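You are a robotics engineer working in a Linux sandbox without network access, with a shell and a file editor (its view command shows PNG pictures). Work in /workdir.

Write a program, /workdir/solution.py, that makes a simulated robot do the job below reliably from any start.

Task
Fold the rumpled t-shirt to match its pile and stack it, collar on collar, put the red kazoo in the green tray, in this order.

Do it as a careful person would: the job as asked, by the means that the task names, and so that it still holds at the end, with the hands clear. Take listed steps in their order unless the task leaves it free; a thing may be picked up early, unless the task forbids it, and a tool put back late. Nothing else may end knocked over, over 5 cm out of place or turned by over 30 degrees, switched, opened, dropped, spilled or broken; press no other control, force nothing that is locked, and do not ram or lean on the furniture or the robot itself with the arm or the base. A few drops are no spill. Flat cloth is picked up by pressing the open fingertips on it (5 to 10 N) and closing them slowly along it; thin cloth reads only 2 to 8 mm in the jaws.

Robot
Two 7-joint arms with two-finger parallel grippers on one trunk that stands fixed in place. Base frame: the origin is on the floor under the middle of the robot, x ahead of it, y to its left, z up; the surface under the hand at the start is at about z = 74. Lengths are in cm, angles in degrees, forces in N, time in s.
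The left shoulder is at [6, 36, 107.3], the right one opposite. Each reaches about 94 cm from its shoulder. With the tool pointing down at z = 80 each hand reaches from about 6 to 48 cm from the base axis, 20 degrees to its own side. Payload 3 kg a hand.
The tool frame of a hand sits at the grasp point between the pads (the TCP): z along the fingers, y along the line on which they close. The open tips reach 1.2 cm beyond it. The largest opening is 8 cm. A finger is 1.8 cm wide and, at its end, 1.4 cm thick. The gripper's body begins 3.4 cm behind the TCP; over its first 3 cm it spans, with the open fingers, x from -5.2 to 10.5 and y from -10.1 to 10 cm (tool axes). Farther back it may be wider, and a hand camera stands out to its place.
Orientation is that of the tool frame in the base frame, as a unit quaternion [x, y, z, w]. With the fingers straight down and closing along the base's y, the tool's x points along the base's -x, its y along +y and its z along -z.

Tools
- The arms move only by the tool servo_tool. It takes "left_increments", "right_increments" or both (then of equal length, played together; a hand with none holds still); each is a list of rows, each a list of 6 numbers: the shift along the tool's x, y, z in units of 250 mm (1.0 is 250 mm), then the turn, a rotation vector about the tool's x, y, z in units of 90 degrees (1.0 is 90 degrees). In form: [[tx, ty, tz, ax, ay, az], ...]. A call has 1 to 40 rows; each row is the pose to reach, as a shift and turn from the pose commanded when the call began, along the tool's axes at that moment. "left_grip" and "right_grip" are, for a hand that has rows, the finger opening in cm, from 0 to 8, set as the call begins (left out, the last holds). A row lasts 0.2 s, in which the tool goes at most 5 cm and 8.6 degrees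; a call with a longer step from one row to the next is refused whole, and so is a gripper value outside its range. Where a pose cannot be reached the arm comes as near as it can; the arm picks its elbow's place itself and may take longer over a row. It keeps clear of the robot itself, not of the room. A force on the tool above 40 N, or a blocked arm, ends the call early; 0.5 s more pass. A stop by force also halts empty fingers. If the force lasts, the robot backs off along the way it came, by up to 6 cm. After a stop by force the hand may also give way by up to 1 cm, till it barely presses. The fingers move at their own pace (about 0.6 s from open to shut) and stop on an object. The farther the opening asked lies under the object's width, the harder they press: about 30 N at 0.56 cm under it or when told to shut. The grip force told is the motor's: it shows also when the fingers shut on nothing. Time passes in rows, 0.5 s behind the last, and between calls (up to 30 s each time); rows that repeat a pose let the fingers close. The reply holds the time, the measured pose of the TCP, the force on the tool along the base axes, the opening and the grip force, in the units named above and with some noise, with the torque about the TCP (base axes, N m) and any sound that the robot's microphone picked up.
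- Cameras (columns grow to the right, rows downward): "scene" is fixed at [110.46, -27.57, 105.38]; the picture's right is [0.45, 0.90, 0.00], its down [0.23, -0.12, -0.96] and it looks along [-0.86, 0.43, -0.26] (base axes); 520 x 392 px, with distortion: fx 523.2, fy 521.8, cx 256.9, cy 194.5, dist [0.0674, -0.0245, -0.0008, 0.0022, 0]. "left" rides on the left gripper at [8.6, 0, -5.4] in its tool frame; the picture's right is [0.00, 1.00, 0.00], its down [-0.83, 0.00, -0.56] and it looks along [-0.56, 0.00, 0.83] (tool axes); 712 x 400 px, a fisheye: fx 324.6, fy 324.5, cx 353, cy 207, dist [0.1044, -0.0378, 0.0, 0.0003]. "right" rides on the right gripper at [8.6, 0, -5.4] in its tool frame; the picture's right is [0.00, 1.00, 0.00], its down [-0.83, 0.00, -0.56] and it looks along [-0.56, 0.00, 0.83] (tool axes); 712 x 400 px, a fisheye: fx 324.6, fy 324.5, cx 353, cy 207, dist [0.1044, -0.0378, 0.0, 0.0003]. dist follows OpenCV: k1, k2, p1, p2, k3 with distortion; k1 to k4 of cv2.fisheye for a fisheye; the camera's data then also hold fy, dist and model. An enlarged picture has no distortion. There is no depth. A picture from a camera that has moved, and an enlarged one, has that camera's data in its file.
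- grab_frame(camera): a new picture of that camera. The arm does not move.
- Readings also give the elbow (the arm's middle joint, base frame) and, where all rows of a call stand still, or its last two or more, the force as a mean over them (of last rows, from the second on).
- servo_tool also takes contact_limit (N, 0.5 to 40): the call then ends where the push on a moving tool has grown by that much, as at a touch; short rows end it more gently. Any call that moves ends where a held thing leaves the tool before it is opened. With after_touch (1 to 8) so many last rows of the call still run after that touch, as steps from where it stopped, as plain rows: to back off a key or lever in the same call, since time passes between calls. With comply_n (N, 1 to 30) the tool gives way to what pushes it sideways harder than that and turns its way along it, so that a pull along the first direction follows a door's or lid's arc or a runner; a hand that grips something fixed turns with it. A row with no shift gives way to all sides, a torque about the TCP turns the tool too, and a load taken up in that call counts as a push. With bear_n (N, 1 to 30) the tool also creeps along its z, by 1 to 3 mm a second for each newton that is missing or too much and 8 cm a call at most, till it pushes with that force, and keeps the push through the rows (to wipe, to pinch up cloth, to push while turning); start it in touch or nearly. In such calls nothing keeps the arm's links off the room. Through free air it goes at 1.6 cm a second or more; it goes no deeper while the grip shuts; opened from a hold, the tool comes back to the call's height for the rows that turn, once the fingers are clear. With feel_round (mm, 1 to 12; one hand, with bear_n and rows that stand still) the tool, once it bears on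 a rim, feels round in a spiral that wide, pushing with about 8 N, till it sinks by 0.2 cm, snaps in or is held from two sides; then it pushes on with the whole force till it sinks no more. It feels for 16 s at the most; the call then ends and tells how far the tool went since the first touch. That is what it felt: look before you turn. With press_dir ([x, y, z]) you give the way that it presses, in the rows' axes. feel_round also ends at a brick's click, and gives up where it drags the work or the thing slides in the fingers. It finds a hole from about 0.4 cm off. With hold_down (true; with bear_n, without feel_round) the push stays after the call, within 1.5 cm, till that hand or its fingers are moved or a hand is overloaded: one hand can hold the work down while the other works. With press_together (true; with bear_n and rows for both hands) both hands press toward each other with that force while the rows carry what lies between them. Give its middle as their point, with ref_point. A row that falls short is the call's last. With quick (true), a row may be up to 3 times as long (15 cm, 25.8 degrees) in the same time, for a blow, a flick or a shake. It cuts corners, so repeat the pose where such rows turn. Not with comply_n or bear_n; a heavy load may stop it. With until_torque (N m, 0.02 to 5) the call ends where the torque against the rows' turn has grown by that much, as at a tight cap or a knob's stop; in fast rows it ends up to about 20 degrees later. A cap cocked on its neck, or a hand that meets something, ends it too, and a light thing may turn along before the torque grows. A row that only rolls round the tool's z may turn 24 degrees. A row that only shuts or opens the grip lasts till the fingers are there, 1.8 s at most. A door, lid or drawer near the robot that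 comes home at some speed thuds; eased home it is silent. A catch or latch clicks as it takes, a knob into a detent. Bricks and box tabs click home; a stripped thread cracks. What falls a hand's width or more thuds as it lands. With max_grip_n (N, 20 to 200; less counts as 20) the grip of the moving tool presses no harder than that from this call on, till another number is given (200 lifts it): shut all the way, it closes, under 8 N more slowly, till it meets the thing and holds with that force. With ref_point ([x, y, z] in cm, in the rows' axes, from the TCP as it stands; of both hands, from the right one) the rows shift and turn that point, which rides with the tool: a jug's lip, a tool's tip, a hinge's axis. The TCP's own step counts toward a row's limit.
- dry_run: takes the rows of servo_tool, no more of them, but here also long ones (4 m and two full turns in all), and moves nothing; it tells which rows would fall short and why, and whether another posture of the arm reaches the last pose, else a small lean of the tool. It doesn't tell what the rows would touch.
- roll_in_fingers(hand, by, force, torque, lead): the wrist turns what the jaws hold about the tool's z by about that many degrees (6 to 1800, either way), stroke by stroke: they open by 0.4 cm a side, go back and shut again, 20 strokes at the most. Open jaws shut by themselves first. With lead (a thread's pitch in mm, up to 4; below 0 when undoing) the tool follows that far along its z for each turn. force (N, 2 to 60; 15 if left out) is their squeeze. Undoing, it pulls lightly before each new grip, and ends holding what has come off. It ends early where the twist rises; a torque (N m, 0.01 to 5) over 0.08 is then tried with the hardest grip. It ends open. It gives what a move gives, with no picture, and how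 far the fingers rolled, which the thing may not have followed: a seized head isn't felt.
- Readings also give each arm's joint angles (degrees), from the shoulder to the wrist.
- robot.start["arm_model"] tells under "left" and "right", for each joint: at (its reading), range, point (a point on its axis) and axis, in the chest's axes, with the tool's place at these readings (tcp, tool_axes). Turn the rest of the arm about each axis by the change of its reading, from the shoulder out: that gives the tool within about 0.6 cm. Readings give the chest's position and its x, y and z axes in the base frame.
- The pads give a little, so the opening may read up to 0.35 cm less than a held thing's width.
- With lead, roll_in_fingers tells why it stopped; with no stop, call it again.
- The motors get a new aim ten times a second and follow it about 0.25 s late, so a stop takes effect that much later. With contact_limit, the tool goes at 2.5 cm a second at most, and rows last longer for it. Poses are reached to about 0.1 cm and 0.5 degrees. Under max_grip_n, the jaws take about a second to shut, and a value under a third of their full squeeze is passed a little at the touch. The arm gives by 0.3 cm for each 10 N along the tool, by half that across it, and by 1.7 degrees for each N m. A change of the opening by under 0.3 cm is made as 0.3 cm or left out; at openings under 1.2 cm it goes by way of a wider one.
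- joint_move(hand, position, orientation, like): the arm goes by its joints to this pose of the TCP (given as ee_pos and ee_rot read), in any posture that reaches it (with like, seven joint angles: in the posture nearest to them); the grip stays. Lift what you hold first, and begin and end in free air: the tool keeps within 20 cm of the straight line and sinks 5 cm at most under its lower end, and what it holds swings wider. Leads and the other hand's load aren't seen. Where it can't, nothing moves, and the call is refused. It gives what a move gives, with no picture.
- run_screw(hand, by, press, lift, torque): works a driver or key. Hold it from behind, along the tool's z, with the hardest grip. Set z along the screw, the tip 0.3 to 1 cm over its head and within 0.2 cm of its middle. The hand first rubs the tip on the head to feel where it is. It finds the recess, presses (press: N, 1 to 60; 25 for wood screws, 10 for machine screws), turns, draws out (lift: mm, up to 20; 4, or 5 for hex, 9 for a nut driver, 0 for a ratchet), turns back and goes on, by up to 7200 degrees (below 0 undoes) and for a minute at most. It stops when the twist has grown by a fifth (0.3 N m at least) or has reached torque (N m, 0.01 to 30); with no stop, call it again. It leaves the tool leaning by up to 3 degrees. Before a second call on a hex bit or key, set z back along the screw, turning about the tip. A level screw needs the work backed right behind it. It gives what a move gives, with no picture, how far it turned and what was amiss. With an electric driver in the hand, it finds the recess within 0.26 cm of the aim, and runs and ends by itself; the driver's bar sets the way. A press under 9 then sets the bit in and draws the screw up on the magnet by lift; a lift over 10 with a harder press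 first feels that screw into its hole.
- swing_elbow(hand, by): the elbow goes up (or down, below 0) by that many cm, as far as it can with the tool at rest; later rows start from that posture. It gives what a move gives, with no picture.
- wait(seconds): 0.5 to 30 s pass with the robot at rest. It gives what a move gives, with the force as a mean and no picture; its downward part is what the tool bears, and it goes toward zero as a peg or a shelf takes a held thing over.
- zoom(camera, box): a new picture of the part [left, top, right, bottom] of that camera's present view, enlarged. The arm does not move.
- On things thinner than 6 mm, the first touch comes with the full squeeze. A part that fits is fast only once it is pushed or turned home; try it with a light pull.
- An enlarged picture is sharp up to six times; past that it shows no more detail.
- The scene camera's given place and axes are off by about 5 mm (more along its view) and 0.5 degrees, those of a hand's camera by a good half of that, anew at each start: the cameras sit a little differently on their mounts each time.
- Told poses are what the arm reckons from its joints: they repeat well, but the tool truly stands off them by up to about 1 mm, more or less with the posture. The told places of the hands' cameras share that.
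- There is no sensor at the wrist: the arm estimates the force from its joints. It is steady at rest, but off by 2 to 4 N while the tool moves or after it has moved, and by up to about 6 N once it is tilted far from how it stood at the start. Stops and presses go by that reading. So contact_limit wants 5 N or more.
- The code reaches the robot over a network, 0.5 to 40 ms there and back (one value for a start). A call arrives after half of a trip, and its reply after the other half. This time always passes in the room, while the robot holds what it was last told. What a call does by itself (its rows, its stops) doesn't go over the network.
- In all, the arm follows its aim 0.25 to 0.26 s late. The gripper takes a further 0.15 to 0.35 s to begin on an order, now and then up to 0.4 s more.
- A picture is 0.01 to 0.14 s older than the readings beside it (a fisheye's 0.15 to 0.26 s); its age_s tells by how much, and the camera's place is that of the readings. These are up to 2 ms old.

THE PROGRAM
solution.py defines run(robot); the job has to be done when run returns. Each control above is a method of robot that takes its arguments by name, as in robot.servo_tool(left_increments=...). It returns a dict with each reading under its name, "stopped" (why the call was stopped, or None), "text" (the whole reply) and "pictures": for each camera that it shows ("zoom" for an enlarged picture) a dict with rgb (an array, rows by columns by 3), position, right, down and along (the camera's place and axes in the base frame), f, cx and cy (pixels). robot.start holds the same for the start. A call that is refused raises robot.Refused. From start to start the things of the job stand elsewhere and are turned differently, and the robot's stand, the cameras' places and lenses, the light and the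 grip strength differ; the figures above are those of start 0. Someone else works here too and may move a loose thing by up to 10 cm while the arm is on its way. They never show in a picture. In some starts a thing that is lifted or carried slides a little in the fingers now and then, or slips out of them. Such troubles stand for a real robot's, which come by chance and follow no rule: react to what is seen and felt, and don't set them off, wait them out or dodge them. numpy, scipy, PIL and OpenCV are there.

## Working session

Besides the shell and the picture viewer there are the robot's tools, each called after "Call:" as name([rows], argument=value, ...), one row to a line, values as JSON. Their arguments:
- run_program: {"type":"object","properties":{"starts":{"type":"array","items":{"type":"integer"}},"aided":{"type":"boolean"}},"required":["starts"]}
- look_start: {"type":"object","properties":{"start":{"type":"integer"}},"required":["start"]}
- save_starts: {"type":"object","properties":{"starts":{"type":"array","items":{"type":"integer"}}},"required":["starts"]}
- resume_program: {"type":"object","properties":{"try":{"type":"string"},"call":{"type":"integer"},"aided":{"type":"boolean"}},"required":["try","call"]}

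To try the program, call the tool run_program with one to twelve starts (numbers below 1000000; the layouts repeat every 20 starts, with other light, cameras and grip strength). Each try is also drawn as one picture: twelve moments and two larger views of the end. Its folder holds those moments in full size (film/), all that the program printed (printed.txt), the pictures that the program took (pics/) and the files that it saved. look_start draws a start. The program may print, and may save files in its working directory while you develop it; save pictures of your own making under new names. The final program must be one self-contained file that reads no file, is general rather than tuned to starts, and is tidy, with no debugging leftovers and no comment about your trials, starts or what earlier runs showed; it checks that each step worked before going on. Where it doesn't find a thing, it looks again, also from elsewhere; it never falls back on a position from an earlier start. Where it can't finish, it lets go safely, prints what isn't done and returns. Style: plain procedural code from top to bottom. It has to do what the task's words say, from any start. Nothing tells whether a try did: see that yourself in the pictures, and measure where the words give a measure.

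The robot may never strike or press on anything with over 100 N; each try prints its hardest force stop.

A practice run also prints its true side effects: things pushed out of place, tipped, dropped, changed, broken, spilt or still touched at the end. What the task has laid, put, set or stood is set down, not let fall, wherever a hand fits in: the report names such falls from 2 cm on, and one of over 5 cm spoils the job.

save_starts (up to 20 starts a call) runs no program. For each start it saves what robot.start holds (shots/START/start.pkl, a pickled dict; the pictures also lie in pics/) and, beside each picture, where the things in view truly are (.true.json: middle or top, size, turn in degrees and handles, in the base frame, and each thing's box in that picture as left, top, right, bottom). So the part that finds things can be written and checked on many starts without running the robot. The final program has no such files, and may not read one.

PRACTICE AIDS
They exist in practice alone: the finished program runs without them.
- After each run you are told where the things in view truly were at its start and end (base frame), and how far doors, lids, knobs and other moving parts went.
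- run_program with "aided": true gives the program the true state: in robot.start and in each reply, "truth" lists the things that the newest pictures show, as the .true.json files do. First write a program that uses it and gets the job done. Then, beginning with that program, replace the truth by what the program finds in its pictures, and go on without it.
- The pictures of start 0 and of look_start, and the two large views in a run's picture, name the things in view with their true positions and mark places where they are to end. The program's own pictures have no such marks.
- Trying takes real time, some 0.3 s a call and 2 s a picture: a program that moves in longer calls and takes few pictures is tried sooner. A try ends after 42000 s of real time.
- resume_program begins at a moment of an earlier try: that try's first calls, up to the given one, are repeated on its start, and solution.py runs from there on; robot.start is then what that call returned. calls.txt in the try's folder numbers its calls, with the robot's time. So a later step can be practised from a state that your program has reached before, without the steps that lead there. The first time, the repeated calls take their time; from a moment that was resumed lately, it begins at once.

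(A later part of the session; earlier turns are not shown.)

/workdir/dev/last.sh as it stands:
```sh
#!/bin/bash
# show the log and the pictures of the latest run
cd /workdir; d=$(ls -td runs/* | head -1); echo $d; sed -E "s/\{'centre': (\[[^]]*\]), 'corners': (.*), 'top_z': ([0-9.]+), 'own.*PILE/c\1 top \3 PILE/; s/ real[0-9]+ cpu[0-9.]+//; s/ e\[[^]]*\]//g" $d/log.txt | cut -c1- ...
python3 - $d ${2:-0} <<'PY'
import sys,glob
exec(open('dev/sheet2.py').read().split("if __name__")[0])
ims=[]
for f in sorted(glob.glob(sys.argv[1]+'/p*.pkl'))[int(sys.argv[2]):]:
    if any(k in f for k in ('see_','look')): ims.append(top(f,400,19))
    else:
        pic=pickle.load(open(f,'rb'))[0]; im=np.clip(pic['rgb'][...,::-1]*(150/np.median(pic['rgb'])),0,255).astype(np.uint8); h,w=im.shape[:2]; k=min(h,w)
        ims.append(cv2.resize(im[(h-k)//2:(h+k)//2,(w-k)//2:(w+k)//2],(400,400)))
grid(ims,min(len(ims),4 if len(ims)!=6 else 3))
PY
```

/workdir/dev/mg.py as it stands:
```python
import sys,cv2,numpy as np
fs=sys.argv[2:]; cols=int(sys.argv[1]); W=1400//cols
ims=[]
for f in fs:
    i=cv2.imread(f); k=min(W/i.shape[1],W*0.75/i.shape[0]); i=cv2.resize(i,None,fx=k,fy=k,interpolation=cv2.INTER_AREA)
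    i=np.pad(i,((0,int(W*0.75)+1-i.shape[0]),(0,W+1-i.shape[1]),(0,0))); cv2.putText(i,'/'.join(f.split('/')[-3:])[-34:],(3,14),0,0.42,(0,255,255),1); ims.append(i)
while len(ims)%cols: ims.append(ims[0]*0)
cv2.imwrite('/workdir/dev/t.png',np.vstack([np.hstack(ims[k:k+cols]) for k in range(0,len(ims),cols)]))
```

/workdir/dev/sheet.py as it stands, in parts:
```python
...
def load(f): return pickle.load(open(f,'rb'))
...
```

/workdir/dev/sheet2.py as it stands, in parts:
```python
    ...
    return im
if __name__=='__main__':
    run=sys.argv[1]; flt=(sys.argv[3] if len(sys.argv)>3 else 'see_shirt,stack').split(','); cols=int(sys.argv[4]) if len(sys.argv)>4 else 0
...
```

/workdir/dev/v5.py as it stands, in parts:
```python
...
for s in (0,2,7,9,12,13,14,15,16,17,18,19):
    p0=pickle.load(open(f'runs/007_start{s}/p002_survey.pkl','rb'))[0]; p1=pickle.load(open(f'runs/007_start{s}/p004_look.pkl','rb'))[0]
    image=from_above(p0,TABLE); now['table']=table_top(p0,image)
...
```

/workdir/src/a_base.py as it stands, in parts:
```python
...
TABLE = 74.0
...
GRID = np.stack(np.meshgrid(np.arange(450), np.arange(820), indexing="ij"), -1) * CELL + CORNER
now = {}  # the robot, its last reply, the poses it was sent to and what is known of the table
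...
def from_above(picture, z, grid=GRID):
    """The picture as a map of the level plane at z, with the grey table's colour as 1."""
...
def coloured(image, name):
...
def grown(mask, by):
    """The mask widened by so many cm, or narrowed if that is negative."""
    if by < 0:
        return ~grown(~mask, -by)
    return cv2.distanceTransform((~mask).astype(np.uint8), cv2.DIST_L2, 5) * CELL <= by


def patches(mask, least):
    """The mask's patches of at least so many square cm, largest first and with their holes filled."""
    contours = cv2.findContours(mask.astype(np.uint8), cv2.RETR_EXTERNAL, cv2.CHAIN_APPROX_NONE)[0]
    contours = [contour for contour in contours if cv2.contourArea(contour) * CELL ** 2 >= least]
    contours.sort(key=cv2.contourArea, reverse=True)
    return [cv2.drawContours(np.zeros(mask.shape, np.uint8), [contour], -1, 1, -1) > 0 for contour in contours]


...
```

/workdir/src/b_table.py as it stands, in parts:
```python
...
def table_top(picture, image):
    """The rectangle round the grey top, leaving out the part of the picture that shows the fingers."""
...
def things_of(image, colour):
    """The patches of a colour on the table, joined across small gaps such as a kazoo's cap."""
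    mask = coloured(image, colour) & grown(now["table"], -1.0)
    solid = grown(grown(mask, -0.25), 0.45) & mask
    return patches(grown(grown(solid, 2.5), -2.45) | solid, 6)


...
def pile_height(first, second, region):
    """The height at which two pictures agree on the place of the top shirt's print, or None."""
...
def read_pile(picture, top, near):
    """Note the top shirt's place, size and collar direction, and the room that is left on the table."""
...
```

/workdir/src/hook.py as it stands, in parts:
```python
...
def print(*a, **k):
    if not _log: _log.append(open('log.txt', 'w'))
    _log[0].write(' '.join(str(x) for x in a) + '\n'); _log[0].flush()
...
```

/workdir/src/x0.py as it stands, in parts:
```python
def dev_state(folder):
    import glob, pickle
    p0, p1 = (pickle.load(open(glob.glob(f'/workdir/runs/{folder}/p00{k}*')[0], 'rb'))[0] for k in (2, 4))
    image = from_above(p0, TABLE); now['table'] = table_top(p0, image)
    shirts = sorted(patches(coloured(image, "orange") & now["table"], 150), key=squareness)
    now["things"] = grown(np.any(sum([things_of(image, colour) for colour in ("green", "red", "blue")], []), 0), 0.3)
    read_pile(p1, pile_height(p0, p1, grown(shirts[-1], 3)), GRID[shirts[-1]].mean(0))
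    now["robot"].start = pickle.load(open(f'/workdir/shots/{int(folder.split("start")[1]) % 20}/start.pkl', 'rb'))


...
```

View /workdir/dev/t.png

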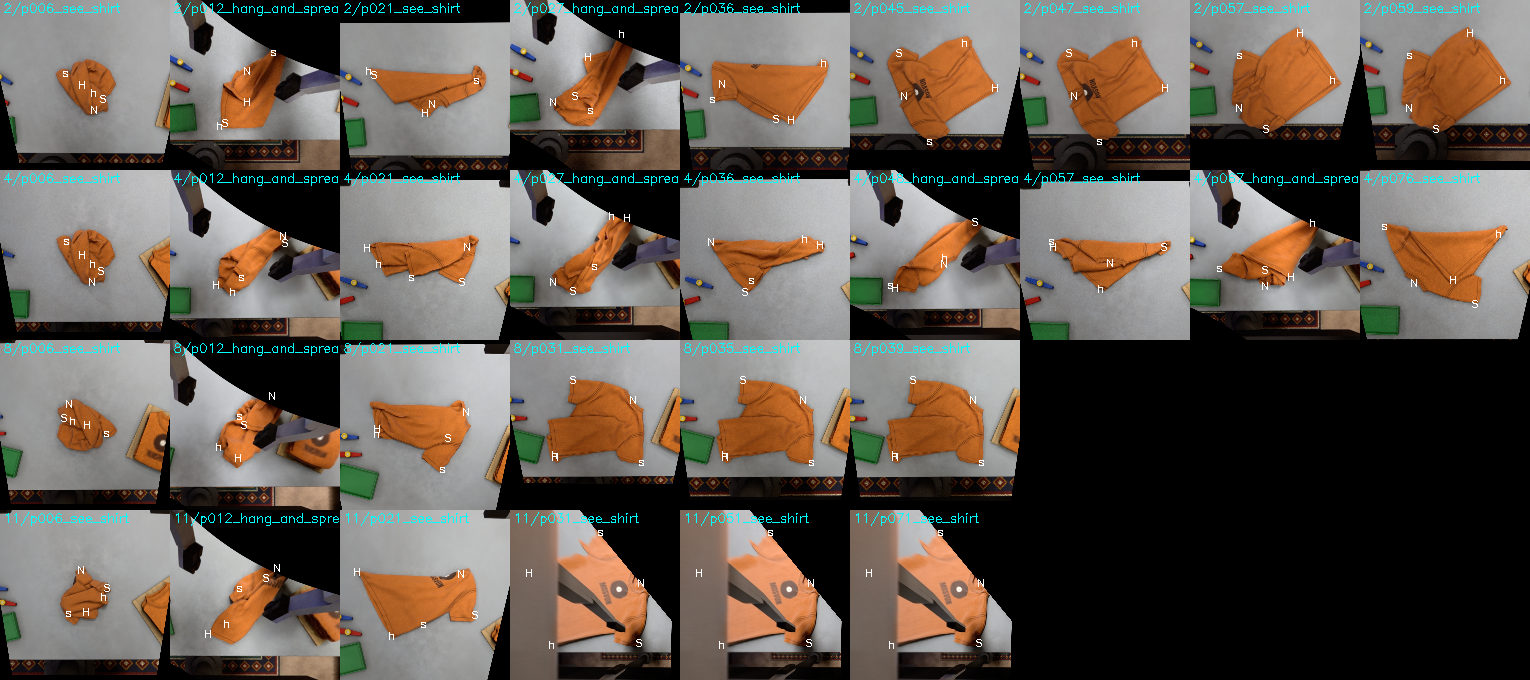

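```bash
cd /workdir; f(){ sed -E "s/\{'centre': (\[[^]]*\]), 'corners': (.*), 'top_z': ([0-9.]+), 'own.*PILE/c\1 top \3 PILE/; s/ real[0-9]+ cpu[0-9.]+//" $1; }; f runs/008_start11/log.txt | sed -n '28,36p' | cut -c1-520; echo; f runs/008_start8/log.txt | sed -n '24,62p' | cut -c1-260; grep -n dry runs/008_start8/calls.txt | head -20 | cut -c1-200
```

```text
[28] t69.3 n18 lay_out<spread_by_side<spread l[32.0, 8.1, 76.6] e[0.2, 0.2, -0.2] F[1.3, 0.6, -0.1] g0.43/5.9 r[31.8, -24.2, 76.8] e[-0.0, -0.3, 0.0] F[-0.2, 1.1, -0.7] g0.3/21.1  
[29] t71.3 n5 let_go<lay_out<spread_by_side l[29.1, 8.2, 79.0] e[0.3, 0.2, -2.8] F[1.4, 0.2, -2.0] g3.53/0.0 r[28.8, -24.2, 78.9] e[0.1, -0.3, -2.9] F[0.7, 0.7, -1.1] g3.5/0.0  
[30] t73.1 n10 see_shirt<spread l[29.0, 8.2, 84.5] e[-11.0, -29.8, -23.5] F[1.5, 1.7, -0.8] g7.99/0.0 r[28.9, -24.2, 79.1] e[-25.4, -16.2, -49.0] F[-0.6, 1.0, -1.8] g7.99/0.1  
[31] PIC see_shirt<spread cpu 0.0 {'centre': [49.7, -8.5, 74.3], 'corners': [[58.9, 17.7, 75.1], [29.2, 8.2, 74.2], [29.6, -26.0, 74.6], [75.0, -11.0, 75.0]], 'top_z': 75.9, 'own_corners': [[58.9, 17.7, 75.1], [29.8, 8.4, 75.1], [30.6, -26.2, 75.3], [75.0, -11.0, 75.0]], 'lies_open': 0.96, 'neck': [54.6, -27.2, 74.4]}
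  flat? [99.   3.1 99.  99. ] overlap 0.17 front False score 36 missing 662 out 0
[50] t74.6 n9 see_shirt<spread l[28.9, 8.1, 87.3] e[-11.1, -29.9, -20.7] F[1.2, 1.0, -0.5] g7.99/0.0 r[28.9, -24.2, 79.1] e[-19.0, -4.8, -48.7] F[-0.9, 0.7, -1.0] g7.99/0.0  
[51] PIC see_shirt<spread cpu 0.0 {'centre': [49.7, -8.5, 74.3], 'corners': [[58.9, 17.7, 75.1], [29.2, 8.2, 74.2], [29.6, -26.0, 74.6], [75.0, -11.0, 75.0]], 'top_z': 75.9, 'own_corners': [[58.9, 17.7, 75.1], [29.8, 8.4, 75.1], [30.6, -26.2, 75.3], [75.0, -11.0, 75.0]], 'lies_open': 0.96, 'neck': [54.6, -27.2, 74.4]}
  flat? [99.   2.2 99.  99. ] overlap 0.17 front False score 37 missing 655 out 0
[70] t76.1 n9 see_shirt<spread l[28.9, 8.1, 88.6] e[-11.1, -29.9, -19.4] F[0.8, 1.7, -1.5] g7.99/0.0 r[28.9, -24.2, 79.1] e[-19.0, -5.0, -48.7] F[-1.1, 1.0, -0.9] g7.99/0.0  

[24] t50.1 n1 pinch<spread_by_side<spread l[59.6, 10.8, 75.8] e[0.1, 0.0, 0.4] F[-0.6, 1.5, 9.5] g3.95/0.0 r[45.9, -12.6, 75.4] e[0.1, -0.0, 0.3] F[-3.0, -0.4, 6.8] g3.98/0.0  
[25] t57.2 n5 pinch<spread_by_side<spread l[59.5, 10.8, 76.9] e[-0.0, 0.1, 0.1] F[-0.2, -0.5, -1.6] g0.34/8.3 r[45.8, -12.7, 76.6] e[-0.1, -0.1, -0.1] F[-4.1, -1.1, -1.5] g0.29/35.6  
[26] t61.2 n15 lay_out<spread_by_side<spread l[80.9, 3.5, 124.4] e[-0.1, -0.1, 0.1] F[1.1, -1.8, 0.5] g0.34/7.6 r[80.8, -22.6, 124.4] e[-0.1, -0.2, 0.0] F[-2.2, 0.0, -1.5] g0.29/36.3  
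[27] t64.2 n12 lay_out<spread_by_side<spread l[81.0, 9.4, 124.3] e[0.0, -0.2, -0.0] F[1.2, -3.0, 0.2] g0.34/7.3 r[80.8, -28.4, 124.4] e[-0.2, -0.1, 0.0] F[-3.4, 0.4, -1.0] g0.29/36.1  
[28] t68.1 n17 lay_out<spread_by_side<spread l[34.6, 6.7, 76.8] e[-0.0, 0.1, 0.0] F[3.1, -1.2, -0.4] g0.34/7.3 r[34.5, -25.4, 76.8] e[-0.1, -0.0, 0.0] F[-2.4, -0.2, 1.3] g0.29/35.8  
[29] t73.2 n5 let_go<lay_out<spread_by_side l[31.6, 6.7, 81.8] e[0.0, 0.1, 0.0] F[0.4, -1.5, -1.3] g3.54/0.1 r[31.5, -25.4, 81.8] e[-0.1, -0.0, -0.0] F[-1.7, -1.1, 0.0] g3.48/0.1  
[30] t76.0 n9 see_shirt<spread l[40.1, 38.0, 108.1] e[0.1, 0.0, 0.1] F[-0.7, -1.2, -0.1] g8.01/0.0 r[55.1, -9.5, 128.0] e[-0.1, -0.1, -0.0] F[-1.7, -0.5, -0.3] g7.98/0.1  
[31] PIC see_shirt<spread cpu 0.0 {'centre': [47.7, -8.5, 74.9], 'corners': [[35.0, 9.0, 75.2], [32.2, -27.1, 74.6], [62.1, -21.5, 74.9], [65.9, 1.4, 74.7]], 'top_z': 77.7, 'own_corners': [[35.3, 7.4, 75.6], [36.0, 7.2, 74.2], [65.8, 0.2, 74.1], [33.0, -27.5, 
  flat? [99.   2.9  4.7  1.6] overlap 0.72 front False score 88 missing 136 out 12
[33] t79.5 n16 pinch<spread_by_side<spread l[38.7, 8.5, 88.5] e[0.0, 0.4, 13.2] F[2.1, 0.6, 0.0] g4.0/0.0 r[64.4, -0.2, 88.3] e[-0.0, -0.1, 13.0] F[-2.0, -2.1, -1.2] g3.98/0.1  
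[34] t82.4 n12 see_shirt<spread l[40.0, 38.0, 108.0] e[0.0, 0.0, -0.0] F[0.8, -0.9, -0.7] g8.01/0.0 r[53.4, -8.4, 128.0] e[0.1, 0.0, 0.0] F[-1.5, -2.1, -0.2] g7.98/0.2  
[35] PIC see_shirt<spread cpu 0.0 {'centre': [47.7, -8.5, 74.9], 'corners': [[35.0, 9.0, 75.2], [32.2, -27.1, 74.6], [62.1, -21.5, 74.9], [65.9, 1.4, 74.7]], 'top_z': 77.7, 'own_corners': [[35.3, 7.4, 75.6], [36.0, 7.2, 74.2], [65.8, 0.2, 74.1], [33.0, -27.5, 
  flat? [99.   3.1  4.5  1.6] overlap 0.72 front False score 86 missing 141 out 13
[37] t86.0 n16 pinch<spread_by_side<spread l[38.7, 8.6, 88.6] e[-0.0, 0.5, 13.4] F[1.5, -0.9, -0.9] g4.0/0.1 r[64.2, -0.2, 88.3] e[-0.0, -0.0, 13.0] F[-3.0, -0.7, -1.8] g3.98/0.1  
[38] t88.9 n12 see_shirt<spread l[40.0, 38.1, 107.9] e[0.0, 0.1, -0.1] F[-0.1, -1.5, 1.4] g8.01/0.0 r[53.0, -8.6, 127.9] e[-0.1, -0.1, -0.0] F[-1.6, 0.1, -0.9] g7.98/0.1  
[39] PIC see_shirt<spread cpu 0.0 {'centre': [47.7, -8.5, 74.9], 'corners': [[35.0, 9.0, 75.2], [32.2, -27.1, 74.6], [62.1, -21.5, 74.9], [65.9, 1.4, 74.7]], 'top_z': 77.7, 'own_corners': [[35.3, 7.4, 75.6], [36.0, 7.2, 74.2], [65.8, 0.2, 74.1], [33.0, -27.5, 
  flat? [99.   2.7  4.8  1.7] overlap 0.72 front False score 87 missing 138 out 12
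FAILED the shirt could not be spread flat
[40] t92.3 n6  r[53.0, -8.7, 134.7] e[13.0, 29.3, 26.7] F[-2.5, -1.8, -1.1] g7.98/0.0  
[41] t93.8 n5 look<find<put_kazoo_in_tray l[47.6, 22.9, 103.1] e[-0.0, 0.0, -0.1] F[1.7, 1.1, -1.0] g8.01/0.1  
[42] PIC look<find<put_kazoo_in_tray cpu 0.0 {'centre': [47.7, -8.5, 74.9], 'corners': [[35.0, 9.0, 75.2], [32.2, -27.1, 74.6], [62.1, -21.5, 74.9], [65.9, 1.4, 74.7]], 'top_z': 77.7, 'own_corners': [[35.3, 7.4, 75.6], [36.0, 7.2, 74.2], [65.8, 0.2, 74.1], [33
[43] PIC put_kazoo_in_tray cpu 0.1 {'centre': [47.7, -8.5, 74.9], 'corners': [[35.0, 9.0, 75.2], [32.2, -27.1, 74.6], [62.1, -21.5, 74.9], [65.9, 1.4, 74.7]], 'top_z': 77.7, 'own_corners': [[35.3, 7.4, 75.6], [36.0, 7.2, 74.2], [65.8, 0.2, 74.1], [33.0, -27.5,
[44] t96.0 n7 pick_kazoo<put_kazoo_in_tray l[50.8, 24.8, 90.0] e[-0.0, 0.1, -0.0] F[1.9, -0.9, 1.5] g4.6/0.1  
[45] PIC pick_kazoo<put_kazoo_in_tray cpu 0.0 {'centre': [47.7, -8.5, 74.9], 'corners': [[35.0, 9.0, 75.2], [32.2, -27.1, 74.6], [62.1, -21.5, 74.9], [65.9, 1.4, 74.7]], 'top_z': 77.7, 'own_corners': [[35.3, 7.4, 75.6], [36.0, 7.2, 74.2], [65.8, 0.2, 74.1], [3
[46] t97.5 n4 pick_kazoo<put_kazoo_in_tray l[51.1, 24.2, 79.5] e[-0.0, 0.0, -0.1] F[1.6, -0.8, 0.8] g4.6/0.0  
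[47] t99.5 n8 pick_kazoo<put_kazoo_in_tray l[51.1, 24.2, 76.8] e[-0.0, 0.0, 1.2] F[2.1, -0.2, 2.3] g4.6/0.1 ["stopped in row 8 (left hand): the force on the tool changed by as much as was asked; the commanded pose now lies on the row's line, as far along as th
[48] t100.8 n4 pick_kazoo<put_kazoo_in_tray l[51.0, 24.3, 86.8] e[-0.1, 0.0, 0.0] F[1.7, 0.4, 0.3] g4.6/0.1  
[49] t102.8 n7 look<find<put_kazoo_in_tray l[45.2, 21.2, 103.2] e[-0.1, 0.1, 0.0] F[-0.1, -0.3, -1.0] g8.01/0.0  
[50] PIC look<find<put_kazoo_in_tray cpu 0.0 {'centre': [47.7, -8.5, 74.9], 'corners': [[35.0, 9.0, 75.2], [32.2, -27.1, 74.6], [62.1, -21.5, 74.9], [65.9, 1.4, 74.7]], 'top_z': 77.7, 'own_corners': [[35.3, 7.4, 75.6], [36.0, 7.2, 74.2], [65.8, 0.2, 74.1], [33
[51] PIC put_kazoo_in_tray cpu 0.1 {'centre': [47.7, -8.5, 74.9], 'corners': [[35.0, 9.0, 75.2], [32.2, -27.1, 74.6], [62.1, -21.5, 74.9], [65.9, 1.4, 74.7]], 'top_z': 77.7, 'own_corners': [[35.3, 7.4, 75.6], [36.0, 7.2, 74.2], [65.8, 0.2, 74.1], [33.0, -27.5,
[52] t106.0 n12 pick_kazoo<put_kazoo_in_tray l[49.0, -38.1, 90.0] e[0.0, 0.1, 0.0] F[1.6, -0.1, 0.3] g4.6/0.1  
[53] PIC pick_kazoo<put_kazoo_in_tray cpu 0.0 {'centre': [47.7, -8.5, 74.9], 'corners': [[35.0, 9.0, 75.2], [32.2, -27.1, 74.6], [62.1, -21.5, 74.9], [65.9, 1.4, 74.7]], 'top_z': 77.7, 'own_corners': [[35.3, 7.4, 75.6], [36.0, 7.2, 74.2], [65.8, 0.2, 74.1], [3
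[54] t109.1 n12 look<find<put_kazoo_in_tray l[45.2, 21.3, 103.2] e[-0.0, 0.0, -0.0] F[0.8, 0.6, -0.2] g8.01/0.1  
[55] PIC look<find<put_kazoo_in_tray cpu 0.0 {'centre': [47.7, -8.5, 74.9], 'corners': [[35.0, 9.0, 75.2], [32.2, -27.1, 74.6], [62.1, -21.5, 74.9], [65.9, 1.4, 74.7]], 'top_z': 77.7, 'own_corners': [[35.3, 7.4, 75.6], [36.0, 7.2, 74.2], [65.8, 0.2, 74.1], [33
[56] PIC put_kazoo_in_tray cpu 0.2 {'centre': [47.7, -8.5, 74.9], 'corners': [[35.0, 9.0, 75.2], [32.2, -27.1, 74.6], [62.1, -21.5, 74.9], [65.9, 1.4, 74.7]], 'top_z': 77.7, 'own_corners': [[35.3, 7.4, 75.6], [36.0, 7.2, 74.2], [65.8, 0.2, 74.1], [33.0, -27.5,
[57] t112.4 n12 pick_kazoo<put_kazoo_in_tray l[48.7, -38.1, 90.0] e[0.1, 0.1, 0.0] F[2.4, -0.5, 0.4] g4.6/0.0  
[58] PIC pick_kazoo<put_kazoo_in_tray cpu 0.0 {'centre': [47.7, -8.5, 74.9], 'corners': [[35.0, 9.0, 75.2], [32.2, -27.1, 74.6], [62.1, -21.5, 74.9], [65.9, 1.4, 74.7]], 'top_z': 77.7, 'own_corners': [[35.3, 7.4, 75.6], [36.0, 7.2, 74.2], [65.8, 0.2, 74.1], [3
[59] t115.4 n12 look<find<put_kazoo_in_tray l[45.3, 21.3, 103.2] e[-0.0, -0.0, 0.0] F[1.0, 0.0, -1.4] g8.01/0.1  
[60] PIC look<find<put_kazoo_in_tray cpu 0.0 {'centre': [47.7, -8.5, 74.9], 'corners': [[35.0, 9.0, 75.2], [32.2, -27.1, 74.6], [62.1, -21.5, 74.9], [65.9, 1.4, 74.7]], 'top_z': 77.7, 'own_corners': [[35.3, 7.4, 75.6], [36.0, 7.2, 74.2], [65.8, 0.2, 74.1], [33
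7:7 7.7 s dry_run
13:13 22.4 s dry_run
22:22 46.4 s dry_run
32:32 77.0 s dry_run
36:36 83.5 s dry_run
```

```bash
cd /workdir; sed -n 26,34p runs/008_start11/calls.txt | cut -c1-300; ls runs/008_start11 | head -30; python3 -c "
import pickle,numpy as np
s=pickle.load(open('shots/0/start.pkl','rb'))
print(s.keys())
for h in ('left','right'):
    m=s['arm_model'][h]
    print(h, m if not isinstance(m,dict) else '')
    if isinstance(m,dict):
        for k,v in m.items(): print(k,v)
"; python3 dev/mg.py 3 runs/008_start11/film/*.png 2>/dev/null; ls runs/008_start11/film
```

```text
26 62.8 s servo_tool
27 65.2 s servo_tool
28 69.3 s servo_tool
29 71.3 s servo_tool
30 73.1 s servo_tool
31 73.1 s zoom
32 73.8 s dry_run
33 73.8 s dry_run
34 73.8 s dry_run
calls.txt
film
film.png
log.txt
p002_survey.pkl
p004_look.pkl
p006_see_shirt.pkl
p012_hang_and_spread.pkl
p021_see_shirt.pkl
p031_see_shirt.pkl
p051_see_shirt.pkl
p071_see_shirt.pkl
p074_look.pkl
p075_put_kazoo_in_tray.pkl
p077_pick_kazoo.pkl
p083_set_kazoo_down.pkl
p089_look.pkl
p090_put_kazoo_in_tray.pkl
pics
printed.txt
solution.py
dict_keys(['stopped', 'text', 'time_s', 'left_ee_pos', 'left_ee_rot', 'left_ft_force', 'left_torque', 'left_finger_gap', 'left_finger_force', 'left_joint angles', 'left_elbow', 'right_ee_pos', 'right_ee_rot', 'right_ft_force', 'right_torque', 'right_finger_gap', 'right_finger_force', 'right_joint angles', 'right_elbow', 'chest position', 'chest axes', 'pictures', 'arm_model'])
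left 
at [6.36, -14.1, 5.26, 147.95, 1.7, 46.19, 10.11]
range [[-164.0, 164.0], [-99.0, 99.0], [-164.0, 164.0], [6.0, 174.0], [-164.0, 164.0], [-33.0, 179.0], [-209.0, 119.0]]
point [[6.0, 36.0, 0.0], [6.0, 36.0, 0.0], [-1.65, 36.85, 30.65], [6.19, 35.22, 32.65], [39.0, 29.04, 11.97], [39.0, 29.04, 11.97], [47.64, 27.48, 1.25]]
axis [[0.0, 0.0, -1.0], [0.1107, 0.9939, 0.0], [0.2421, -0.027, -0.9699], [0.1986, 0.9798, 0.0223], [-0.7091, 0.128, 0.6934], [0.1785, 0.9839, 0.0009], [0.0014, -0.0012, 1.0]]
slides [False, False, False, False, False, False, False]
tcp [47.63, 27.49, -8.75]
tool_axes [[-1.0, 0.0029, 0.0014], [0.0029, 1.0, 0.0012], [-0.0014, 0.0012, -1.0]]
right 
at [20.73, -2.46, 4.97, 128.73, 0.33, 53.66, 25.34]
range [[-164.0, 164.0], [-99.0, 99.0], [-164.0, 164.0], [6.0, 174.0], [-164.0, 164.0], [-33.0, 179.0], [-209.0, 119.0]]
point [[6.0, -36.0, 0.0], [6.0, -36.0, 0.0], [4.73, -36.48, 31.57], [12.16, -32.9, 31.92], [44.48, -17.42, 15.86], [44.48, -17.42, 15.86], [52.42, -13.61, 5.17]]
axis [[0.0, 0.0, 1.0], [-0.354, 0.9352, 0.0], [-0.0402, -0.0152, 0.9991], [-0.4337, 0.9011, -0.0037], [0.7274, 0.3477, -0.5916], [-0.4307, 0.9025, 0.0009], [0.0006, 0.0012, -1.0]]
slides [False, False, False, False, False, False, False]
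tcp [52.43, -13.6, -4.83]
tool_axes [[-1.0, -0.0029, -0.0006], [-0.0029, 1.0, 0.0012], [0.0006, 0.0012, -1.0]]
00_0s.png
01_7s.png
02_21s.png
03_29s.png
04_45s.png
05_52s.png
06_65s.png
07_71s.png
08_83s.png
09_90s.png
10_101s.png
11_103s.png
```

```bash
cd /workdir; cat > dev/lay.py <<'EOF'
"""layouts as the program measured them"""
import glob,pickle,sys,numpy as np,cv2
for f in ('a_base','b_table'): exec(open(f'/workdir/src/{f}.py').read())
def load(s):
    folder=[d for d in (f'008_start{s}',f'007_start{s}') if glob.glob(f'/workdir/runs/{d}/p004*')][0]
    p0,p1=(pickle.load(open(glob.glob(f'/workdir/runs/{folder}/p00{k}*')[0],'rb'))[0] for k in (2,4))
    image=from_above(p0,TABLE); now['table']=table_top(p0,image)
    shirts=sorted(patches(coloured(image,"orange")&now["table"],150),key=squareness)
    now["things"]=grown(np.any(sum([things_of(image,c) for c in ("green","red","blue")],[]),0),0.3)
    read_pile(p1,pile_height(p0,p1,grown(shirts[-1],3)),GRID[shirts[-1]].mean(0))
    return image
if __name__=='__main__':
    ims=[]; states={}
    for s in range(20):
        image=load(s); states[s]={k:now[k] for k in ('table','things','pile','board','room','inside')}
        im=np.clip(image[...,::-1]*150,0,255).astype(np.uint8)
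        for m,c in ((now['table'],(255,255,0)),(now['board'],(0,255,255)),(now['things'],(255,0,255))):
            cv2.drawContours(im,cv2.findContours(m.astype(np.uint8),0,1)[0],-1,c,2)
        im=cv2.resize(im[::-1,::-1],(380,208),interpolation=cv2.INTER_AREA)
        p=now['pile']; t=GRID[now['table']]
        cv2.putText(im,f"{s} {p['middle'].round().astype(int)} {p['angle']:.0f}",(3,14),0,0.5,(255,255,255),1); ims.append(im)
        print(s,p['middle'].round(1),round(p['angle']),'table',t.min(0).round(),t.max(0).round(),'things',GRID[now['things']].min(0).round(),GRID[now['things']].max(0).round())
    pickle.dump(states,open('/workdir/dev/states.pkl','wb'))
    cv2.imwrite('/workdir/dev/t.png',np.vstack([np.hstack(ims[k:k+4]) for k in range(0,20,4)]))
EOF
python3 dev/lay.py; ls runs/013_start10 runs/013_start10/film
```

```text
0 [ 51.4 -49.7] -9 table [ 27. -73.] [102.  47.] things [30. 13.] [59. 31.]
1 [ 45.8 -57.5] -27 table [ 27. -78.] [102.  42.] things [28. 12.] [61. 32.]
2 [ 56.8 -72.8] -14 table [ 37. -94.] [102.  27.] things [39. -3.] [73. 15.]
3 [ 56.6 -37.4] 3 table [ 32. -67.] [102.  52.] things [37. 22.] [67. 41.]
4 [ 49.4 -49.1] 33 table [ 27. -73.] [102.  47.] things [29. 12.] [59. 35.]
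5 [ 49.  -52.7] 33 table [ 27. -73.] [102.  48.] things [29. 12.] [61. 33.]
6 [ 56.4 -38.3] 18 table [ 32. -68.] [102.  53.] things [33. 17.] [66. 39.]
7 [ 46.  -49.6] 32 table [ 26. -77.] [102.  43.] things [31.  6.] [58. 28.]
8 [ 47.1 -45. ] -22 table [ 27. -72.] [102.  47.] things [32. 12.] [59. 33.]
9 [ 41.9 -36.6] 18 table [ 22. -68.] [101.  52.] things [23. 13.] [56. 35.]
10 [ 51.8 -49.6] 20 table [ 32. -73.] [102.  47.] things [34. 12.] [66. 31.]
11 [ 45.9 -47.5] 36 table [ 26. -72.] [102.  48.] things [31. 14.] [58. 34.]
12 [ 46.4 -53. ] -33 table [ 27. -73.] [102.  47.] things [30. 17.] [60. 36.]
13 [ 52.1 -52.3] 39 table [ 32. -77.] [102.  42.] things [35.  7.] [66. 27.]
14 [ 47.  -38.3] 9 table [ 27. -68.] [102.  51.] things [30. 21.] [61. 40.]
15 [ 44.1 -51.1] 9 table [ 22. -73.] [102.  48.] things [25. 17.] [56. 37.]
16 [ 48.8 -59.4] -19 table [ 27. -82.] [102.  37.] things [29.  7.] [60. 26.]
17 [ 46.6 -54.7] 22 table [ 27. -73.] [102.  47.] things [28. 11.] [62. 32.]
18 [ 47.3 -46.6] 14 table [ 27. -69.] [102.  51.] things [33. 15.] [62. 34.]
19 [ 52.7 -49.1] 22 table [ 32. -78.] [102.  42.] things [35.  8.] [67. 28.]
runs/013_start10:
calls.txt
film
film.png
log.txt
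p002_see_shirt.pkl
p012_see_shirt.pkl
p017_peek.pkl
p019_peek.pkl
p021_peek.pkl
p026_see_pile.pkl
pics
printed.txt
solution.py

runs/013_start10/film:
00_130s.png
01_138s.png
02_138s.png
03_148s.png
04_148s.png
05_158s.png
06_158s.png
07_167s.png
08_167s.png
09_177s.png
10_177s.png
11_178s.png
```

View /workdir/dev/t.png

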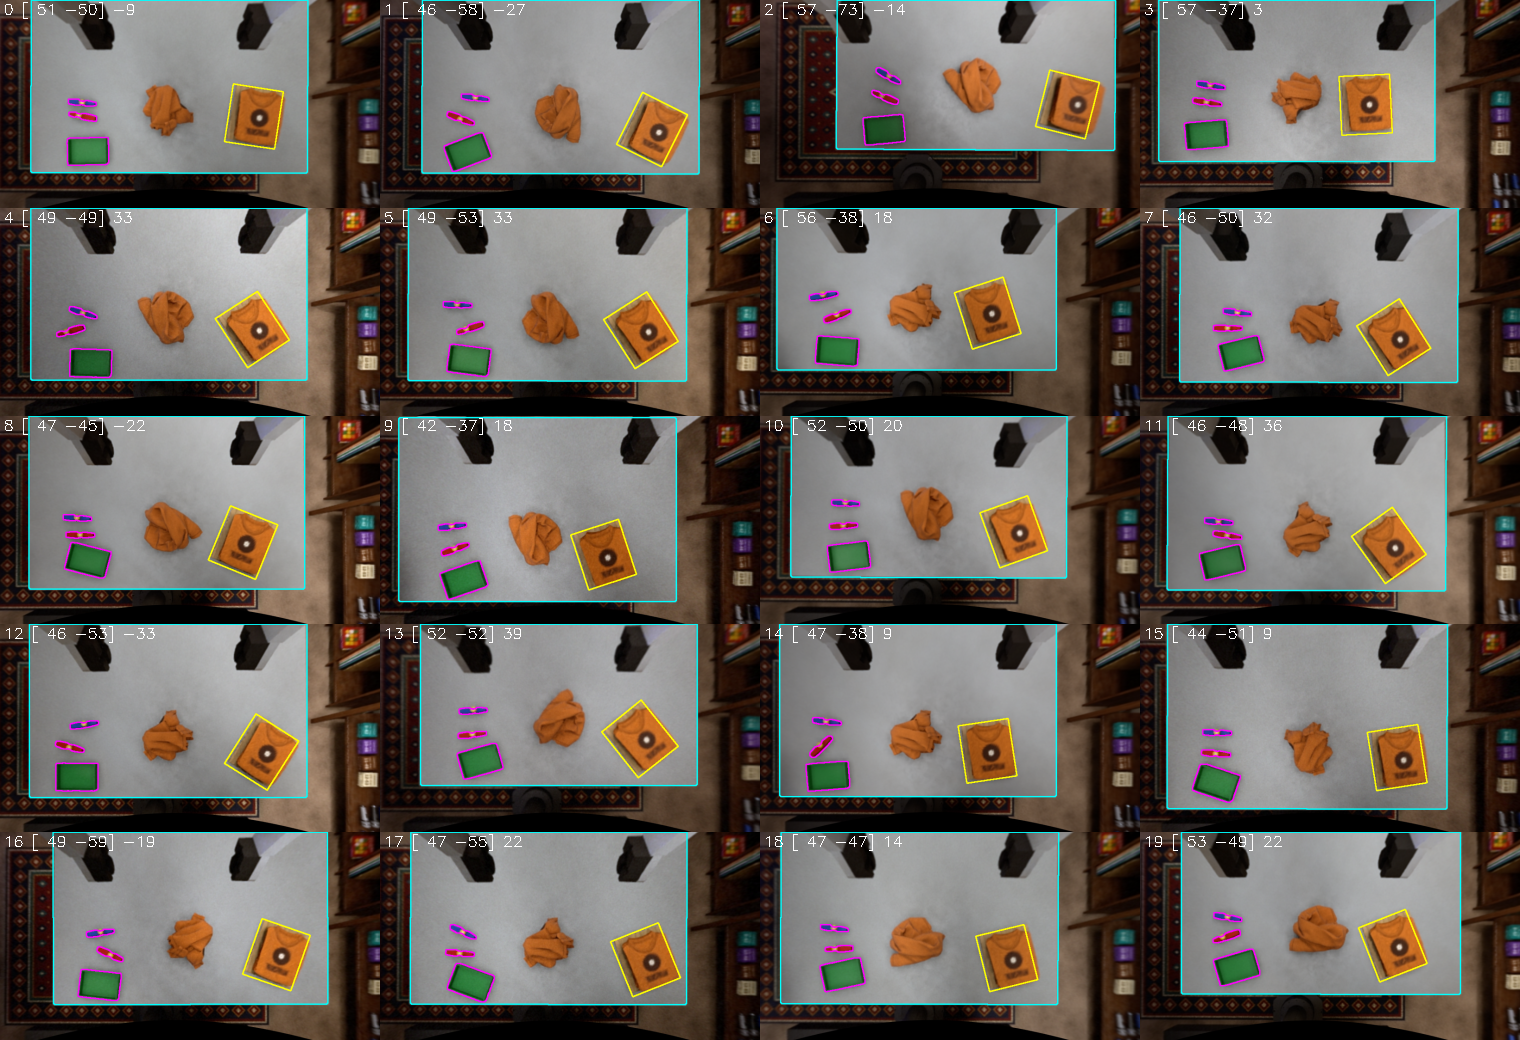

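```bash
cd /workdir; dev/last.sh 230
```

```text
runs/013_start10
[1] t135.1 n4 see_shirt<fold_shoulders l[40.0, 38.0, 108.0] F[-0.1, 0.6, -1.7] g8.01/0.1 r[57.0, -9.9, 123.8] F[0.0, 0.1, -0.3] g7.98/0.2  
[2] PIC see_shirt<fold_shoulders cpu 0.0 c[51.3, -11.8, 74.9] top 77.8 PILE []
  strip [46.7 10.2] -78.2 42.1 [[47.6, -29.8], [62.1, -26.9]]
  dry {'left': [48.0, -30.0, 75.0, -19.0, 19.0, -7.0], 'right': [62.0, -27.0, 75.0, 161.0, -19.0, 7.0]} every row is in reach
[4] t137.9 n9 fold_shoulders l[47.5, -17.0, 95.6] F[-1.6, -0.5, -2.6] g5.0/0.0 r[62.0, -40.0, 95.3] F[-1.1, -0.2, -0.3] g5.0/0.0  
[5] t140.2 n9 pinch<fold_shoulders l[47.6, -30.0, 75.8] F[-1.4, 1.3, 2.3] g5.0/0.2 r[62.1, -26.8, 75.7] F[0.6, 1.2, 5.2] g5.0/0.1  
[6] t141.0 n1 pinch<fold_shoulders l[47.6, -30.0, 75.8] F[-1.7, 1.8, 4.2] g5.0/0.2 r[62.1, -26.8, 75.6] F[-1.7, 0.9, 8.6] g5.0/0.0  
[7] t144.3 n3 pinch<fold_shoulders l[47.5, -30.0, 77.0] F[-0.9, 0.5, -2.5] g0.42/32.0 r[61.9, -26.8, 76.7] F[-0.6, 0.0, -1.4] g0.42/31.5  
[8] t148.5 n18 fold_shoulders l[40.2, 5.2, 77.5] F[-0.4, -0.9, 0.1] g0.42/31.8 r[54.6, 8.6, 77.5] F[-0.4, -1.6, -0.2] g0.42/31.6  
[9] t150.5 n5 let_go<fold_shoulders l[39.6, 7.7, 82.6] F[-0.7, 0.4, -1.1] g3.5/0.1 r[54.1, 11.0, 82.4] F[0.1, 0.4, 0.0] g3.53/0.1  
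[10] t153.2 n3 fold_shoulders l[39.8, 20.8, 102.5] F[-1.4, 0.9, -1.4] g3.5/0.0 r[54.2, -2.0, 102.4] F[0.1, 0.2, 0.2] g3.53/0.0  
[11] t157.7 n12 see_shirt<corner_ramp l[39.9, 38.0, 108.0] F[0.4, -0.5, -0.9] g7.98/0.1 r[54.4, 1.6, 109.8] F[0.3, -1.0, -0.5] g7.98/0.1  
[12] PIC see_shirt<corner_ramp cpu 0.0 c[47.5, 1.3, 75.6] top 79.0 PILE []
  packet [47.1  2.9] 22.4 20.1 101.0
  way [[57.1, -4.8, 76.0, 52.3], [60.0, -12.6, 76.0, 40.8], [61.8, -20.7, 76.0, 30.3], [62.2, -28.9, 80.4, 20.4], [61.3, -37.1, 85.9, 10.7], [58.9, -44.9, 88.7, 0.6], [54.9, -52.1, 89.3, -10.3], [49.2, -58.2, 84.9, -22.5]]
[14] t160.5 n10 pinch<corner_ramp r[57.0, -4.6, 76.1] F[-1.7, -1.6, 11.8] g5.0/0.8  
[15] t163.2 n3 pinch<corner_ramp r[57.0, -4.7, 77.1] F[0.3, -0.5, -0.2] g0.7/26.6  
[16] t167.3 n18 corner_ramp l[41.9, -3.0, 112.2] F[0.1, 2.0, -1.8] g7.98/0.1 r[60.2, -40.9, 87.3] F[0.6, 1.1, -1.7] g0.66/25.7  
[17] PIC peek<corner_ramp cpu 0.0 c[59.1, -35.3, 78.2] top 87.8 PILE [([51.9, -49.5, 77.9], -70.0)]
[18] t168.8 n4 corner_ramp r[57.0, -48.6, 89.3] F[0.1, -0.4, 0.3] g0.66/25.5  
[19] PIC peek<corner_ramp cpu 0.0 c[57.7, -41.4, 80.5] top 89.8 PILE [([51.9, -49.5, 77.9], -70.0)]
[20] t170.4 n5 corner_ramp r[50.6, -56.7, 86.5] F[0.7, -0.5, 0.2] g0.63/25.5  
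[21] PIC peek<corner_ramp cpu 0.0 c[53.7, -48.2, 81.0] top 86.9 PILE [([51.9, -49.5, 77.9], -70.0)]
[22] t171.6 n3 corner_ramp r[45.6, -60.6, 81.6] F[2.1, 1.4, 3.1] g0.66/25.7  
[23] t174.3 n4 let_go<corner_ramp r[44.8, -61.9, 86.6] F[-0.2, -1.0, -1.6] g3.57/0.8  
[24] t176.6 n5 corner_ramp l[40.0, 37.9, 108.1] F[0.0, 0.4, -1.6] g7.98/0.1  
[25] t178.3 n6 see_pile r[56.8, -49.5, 107.2] F[-0.7, -0.3, -2.2] g7.98/0.1  
[26] PIC see_pile cpu 0.0 c[50.9, -51.6, 80.2] top 82.5 PILE [([51.9, -49.5, 77.9], -70.0)]
```

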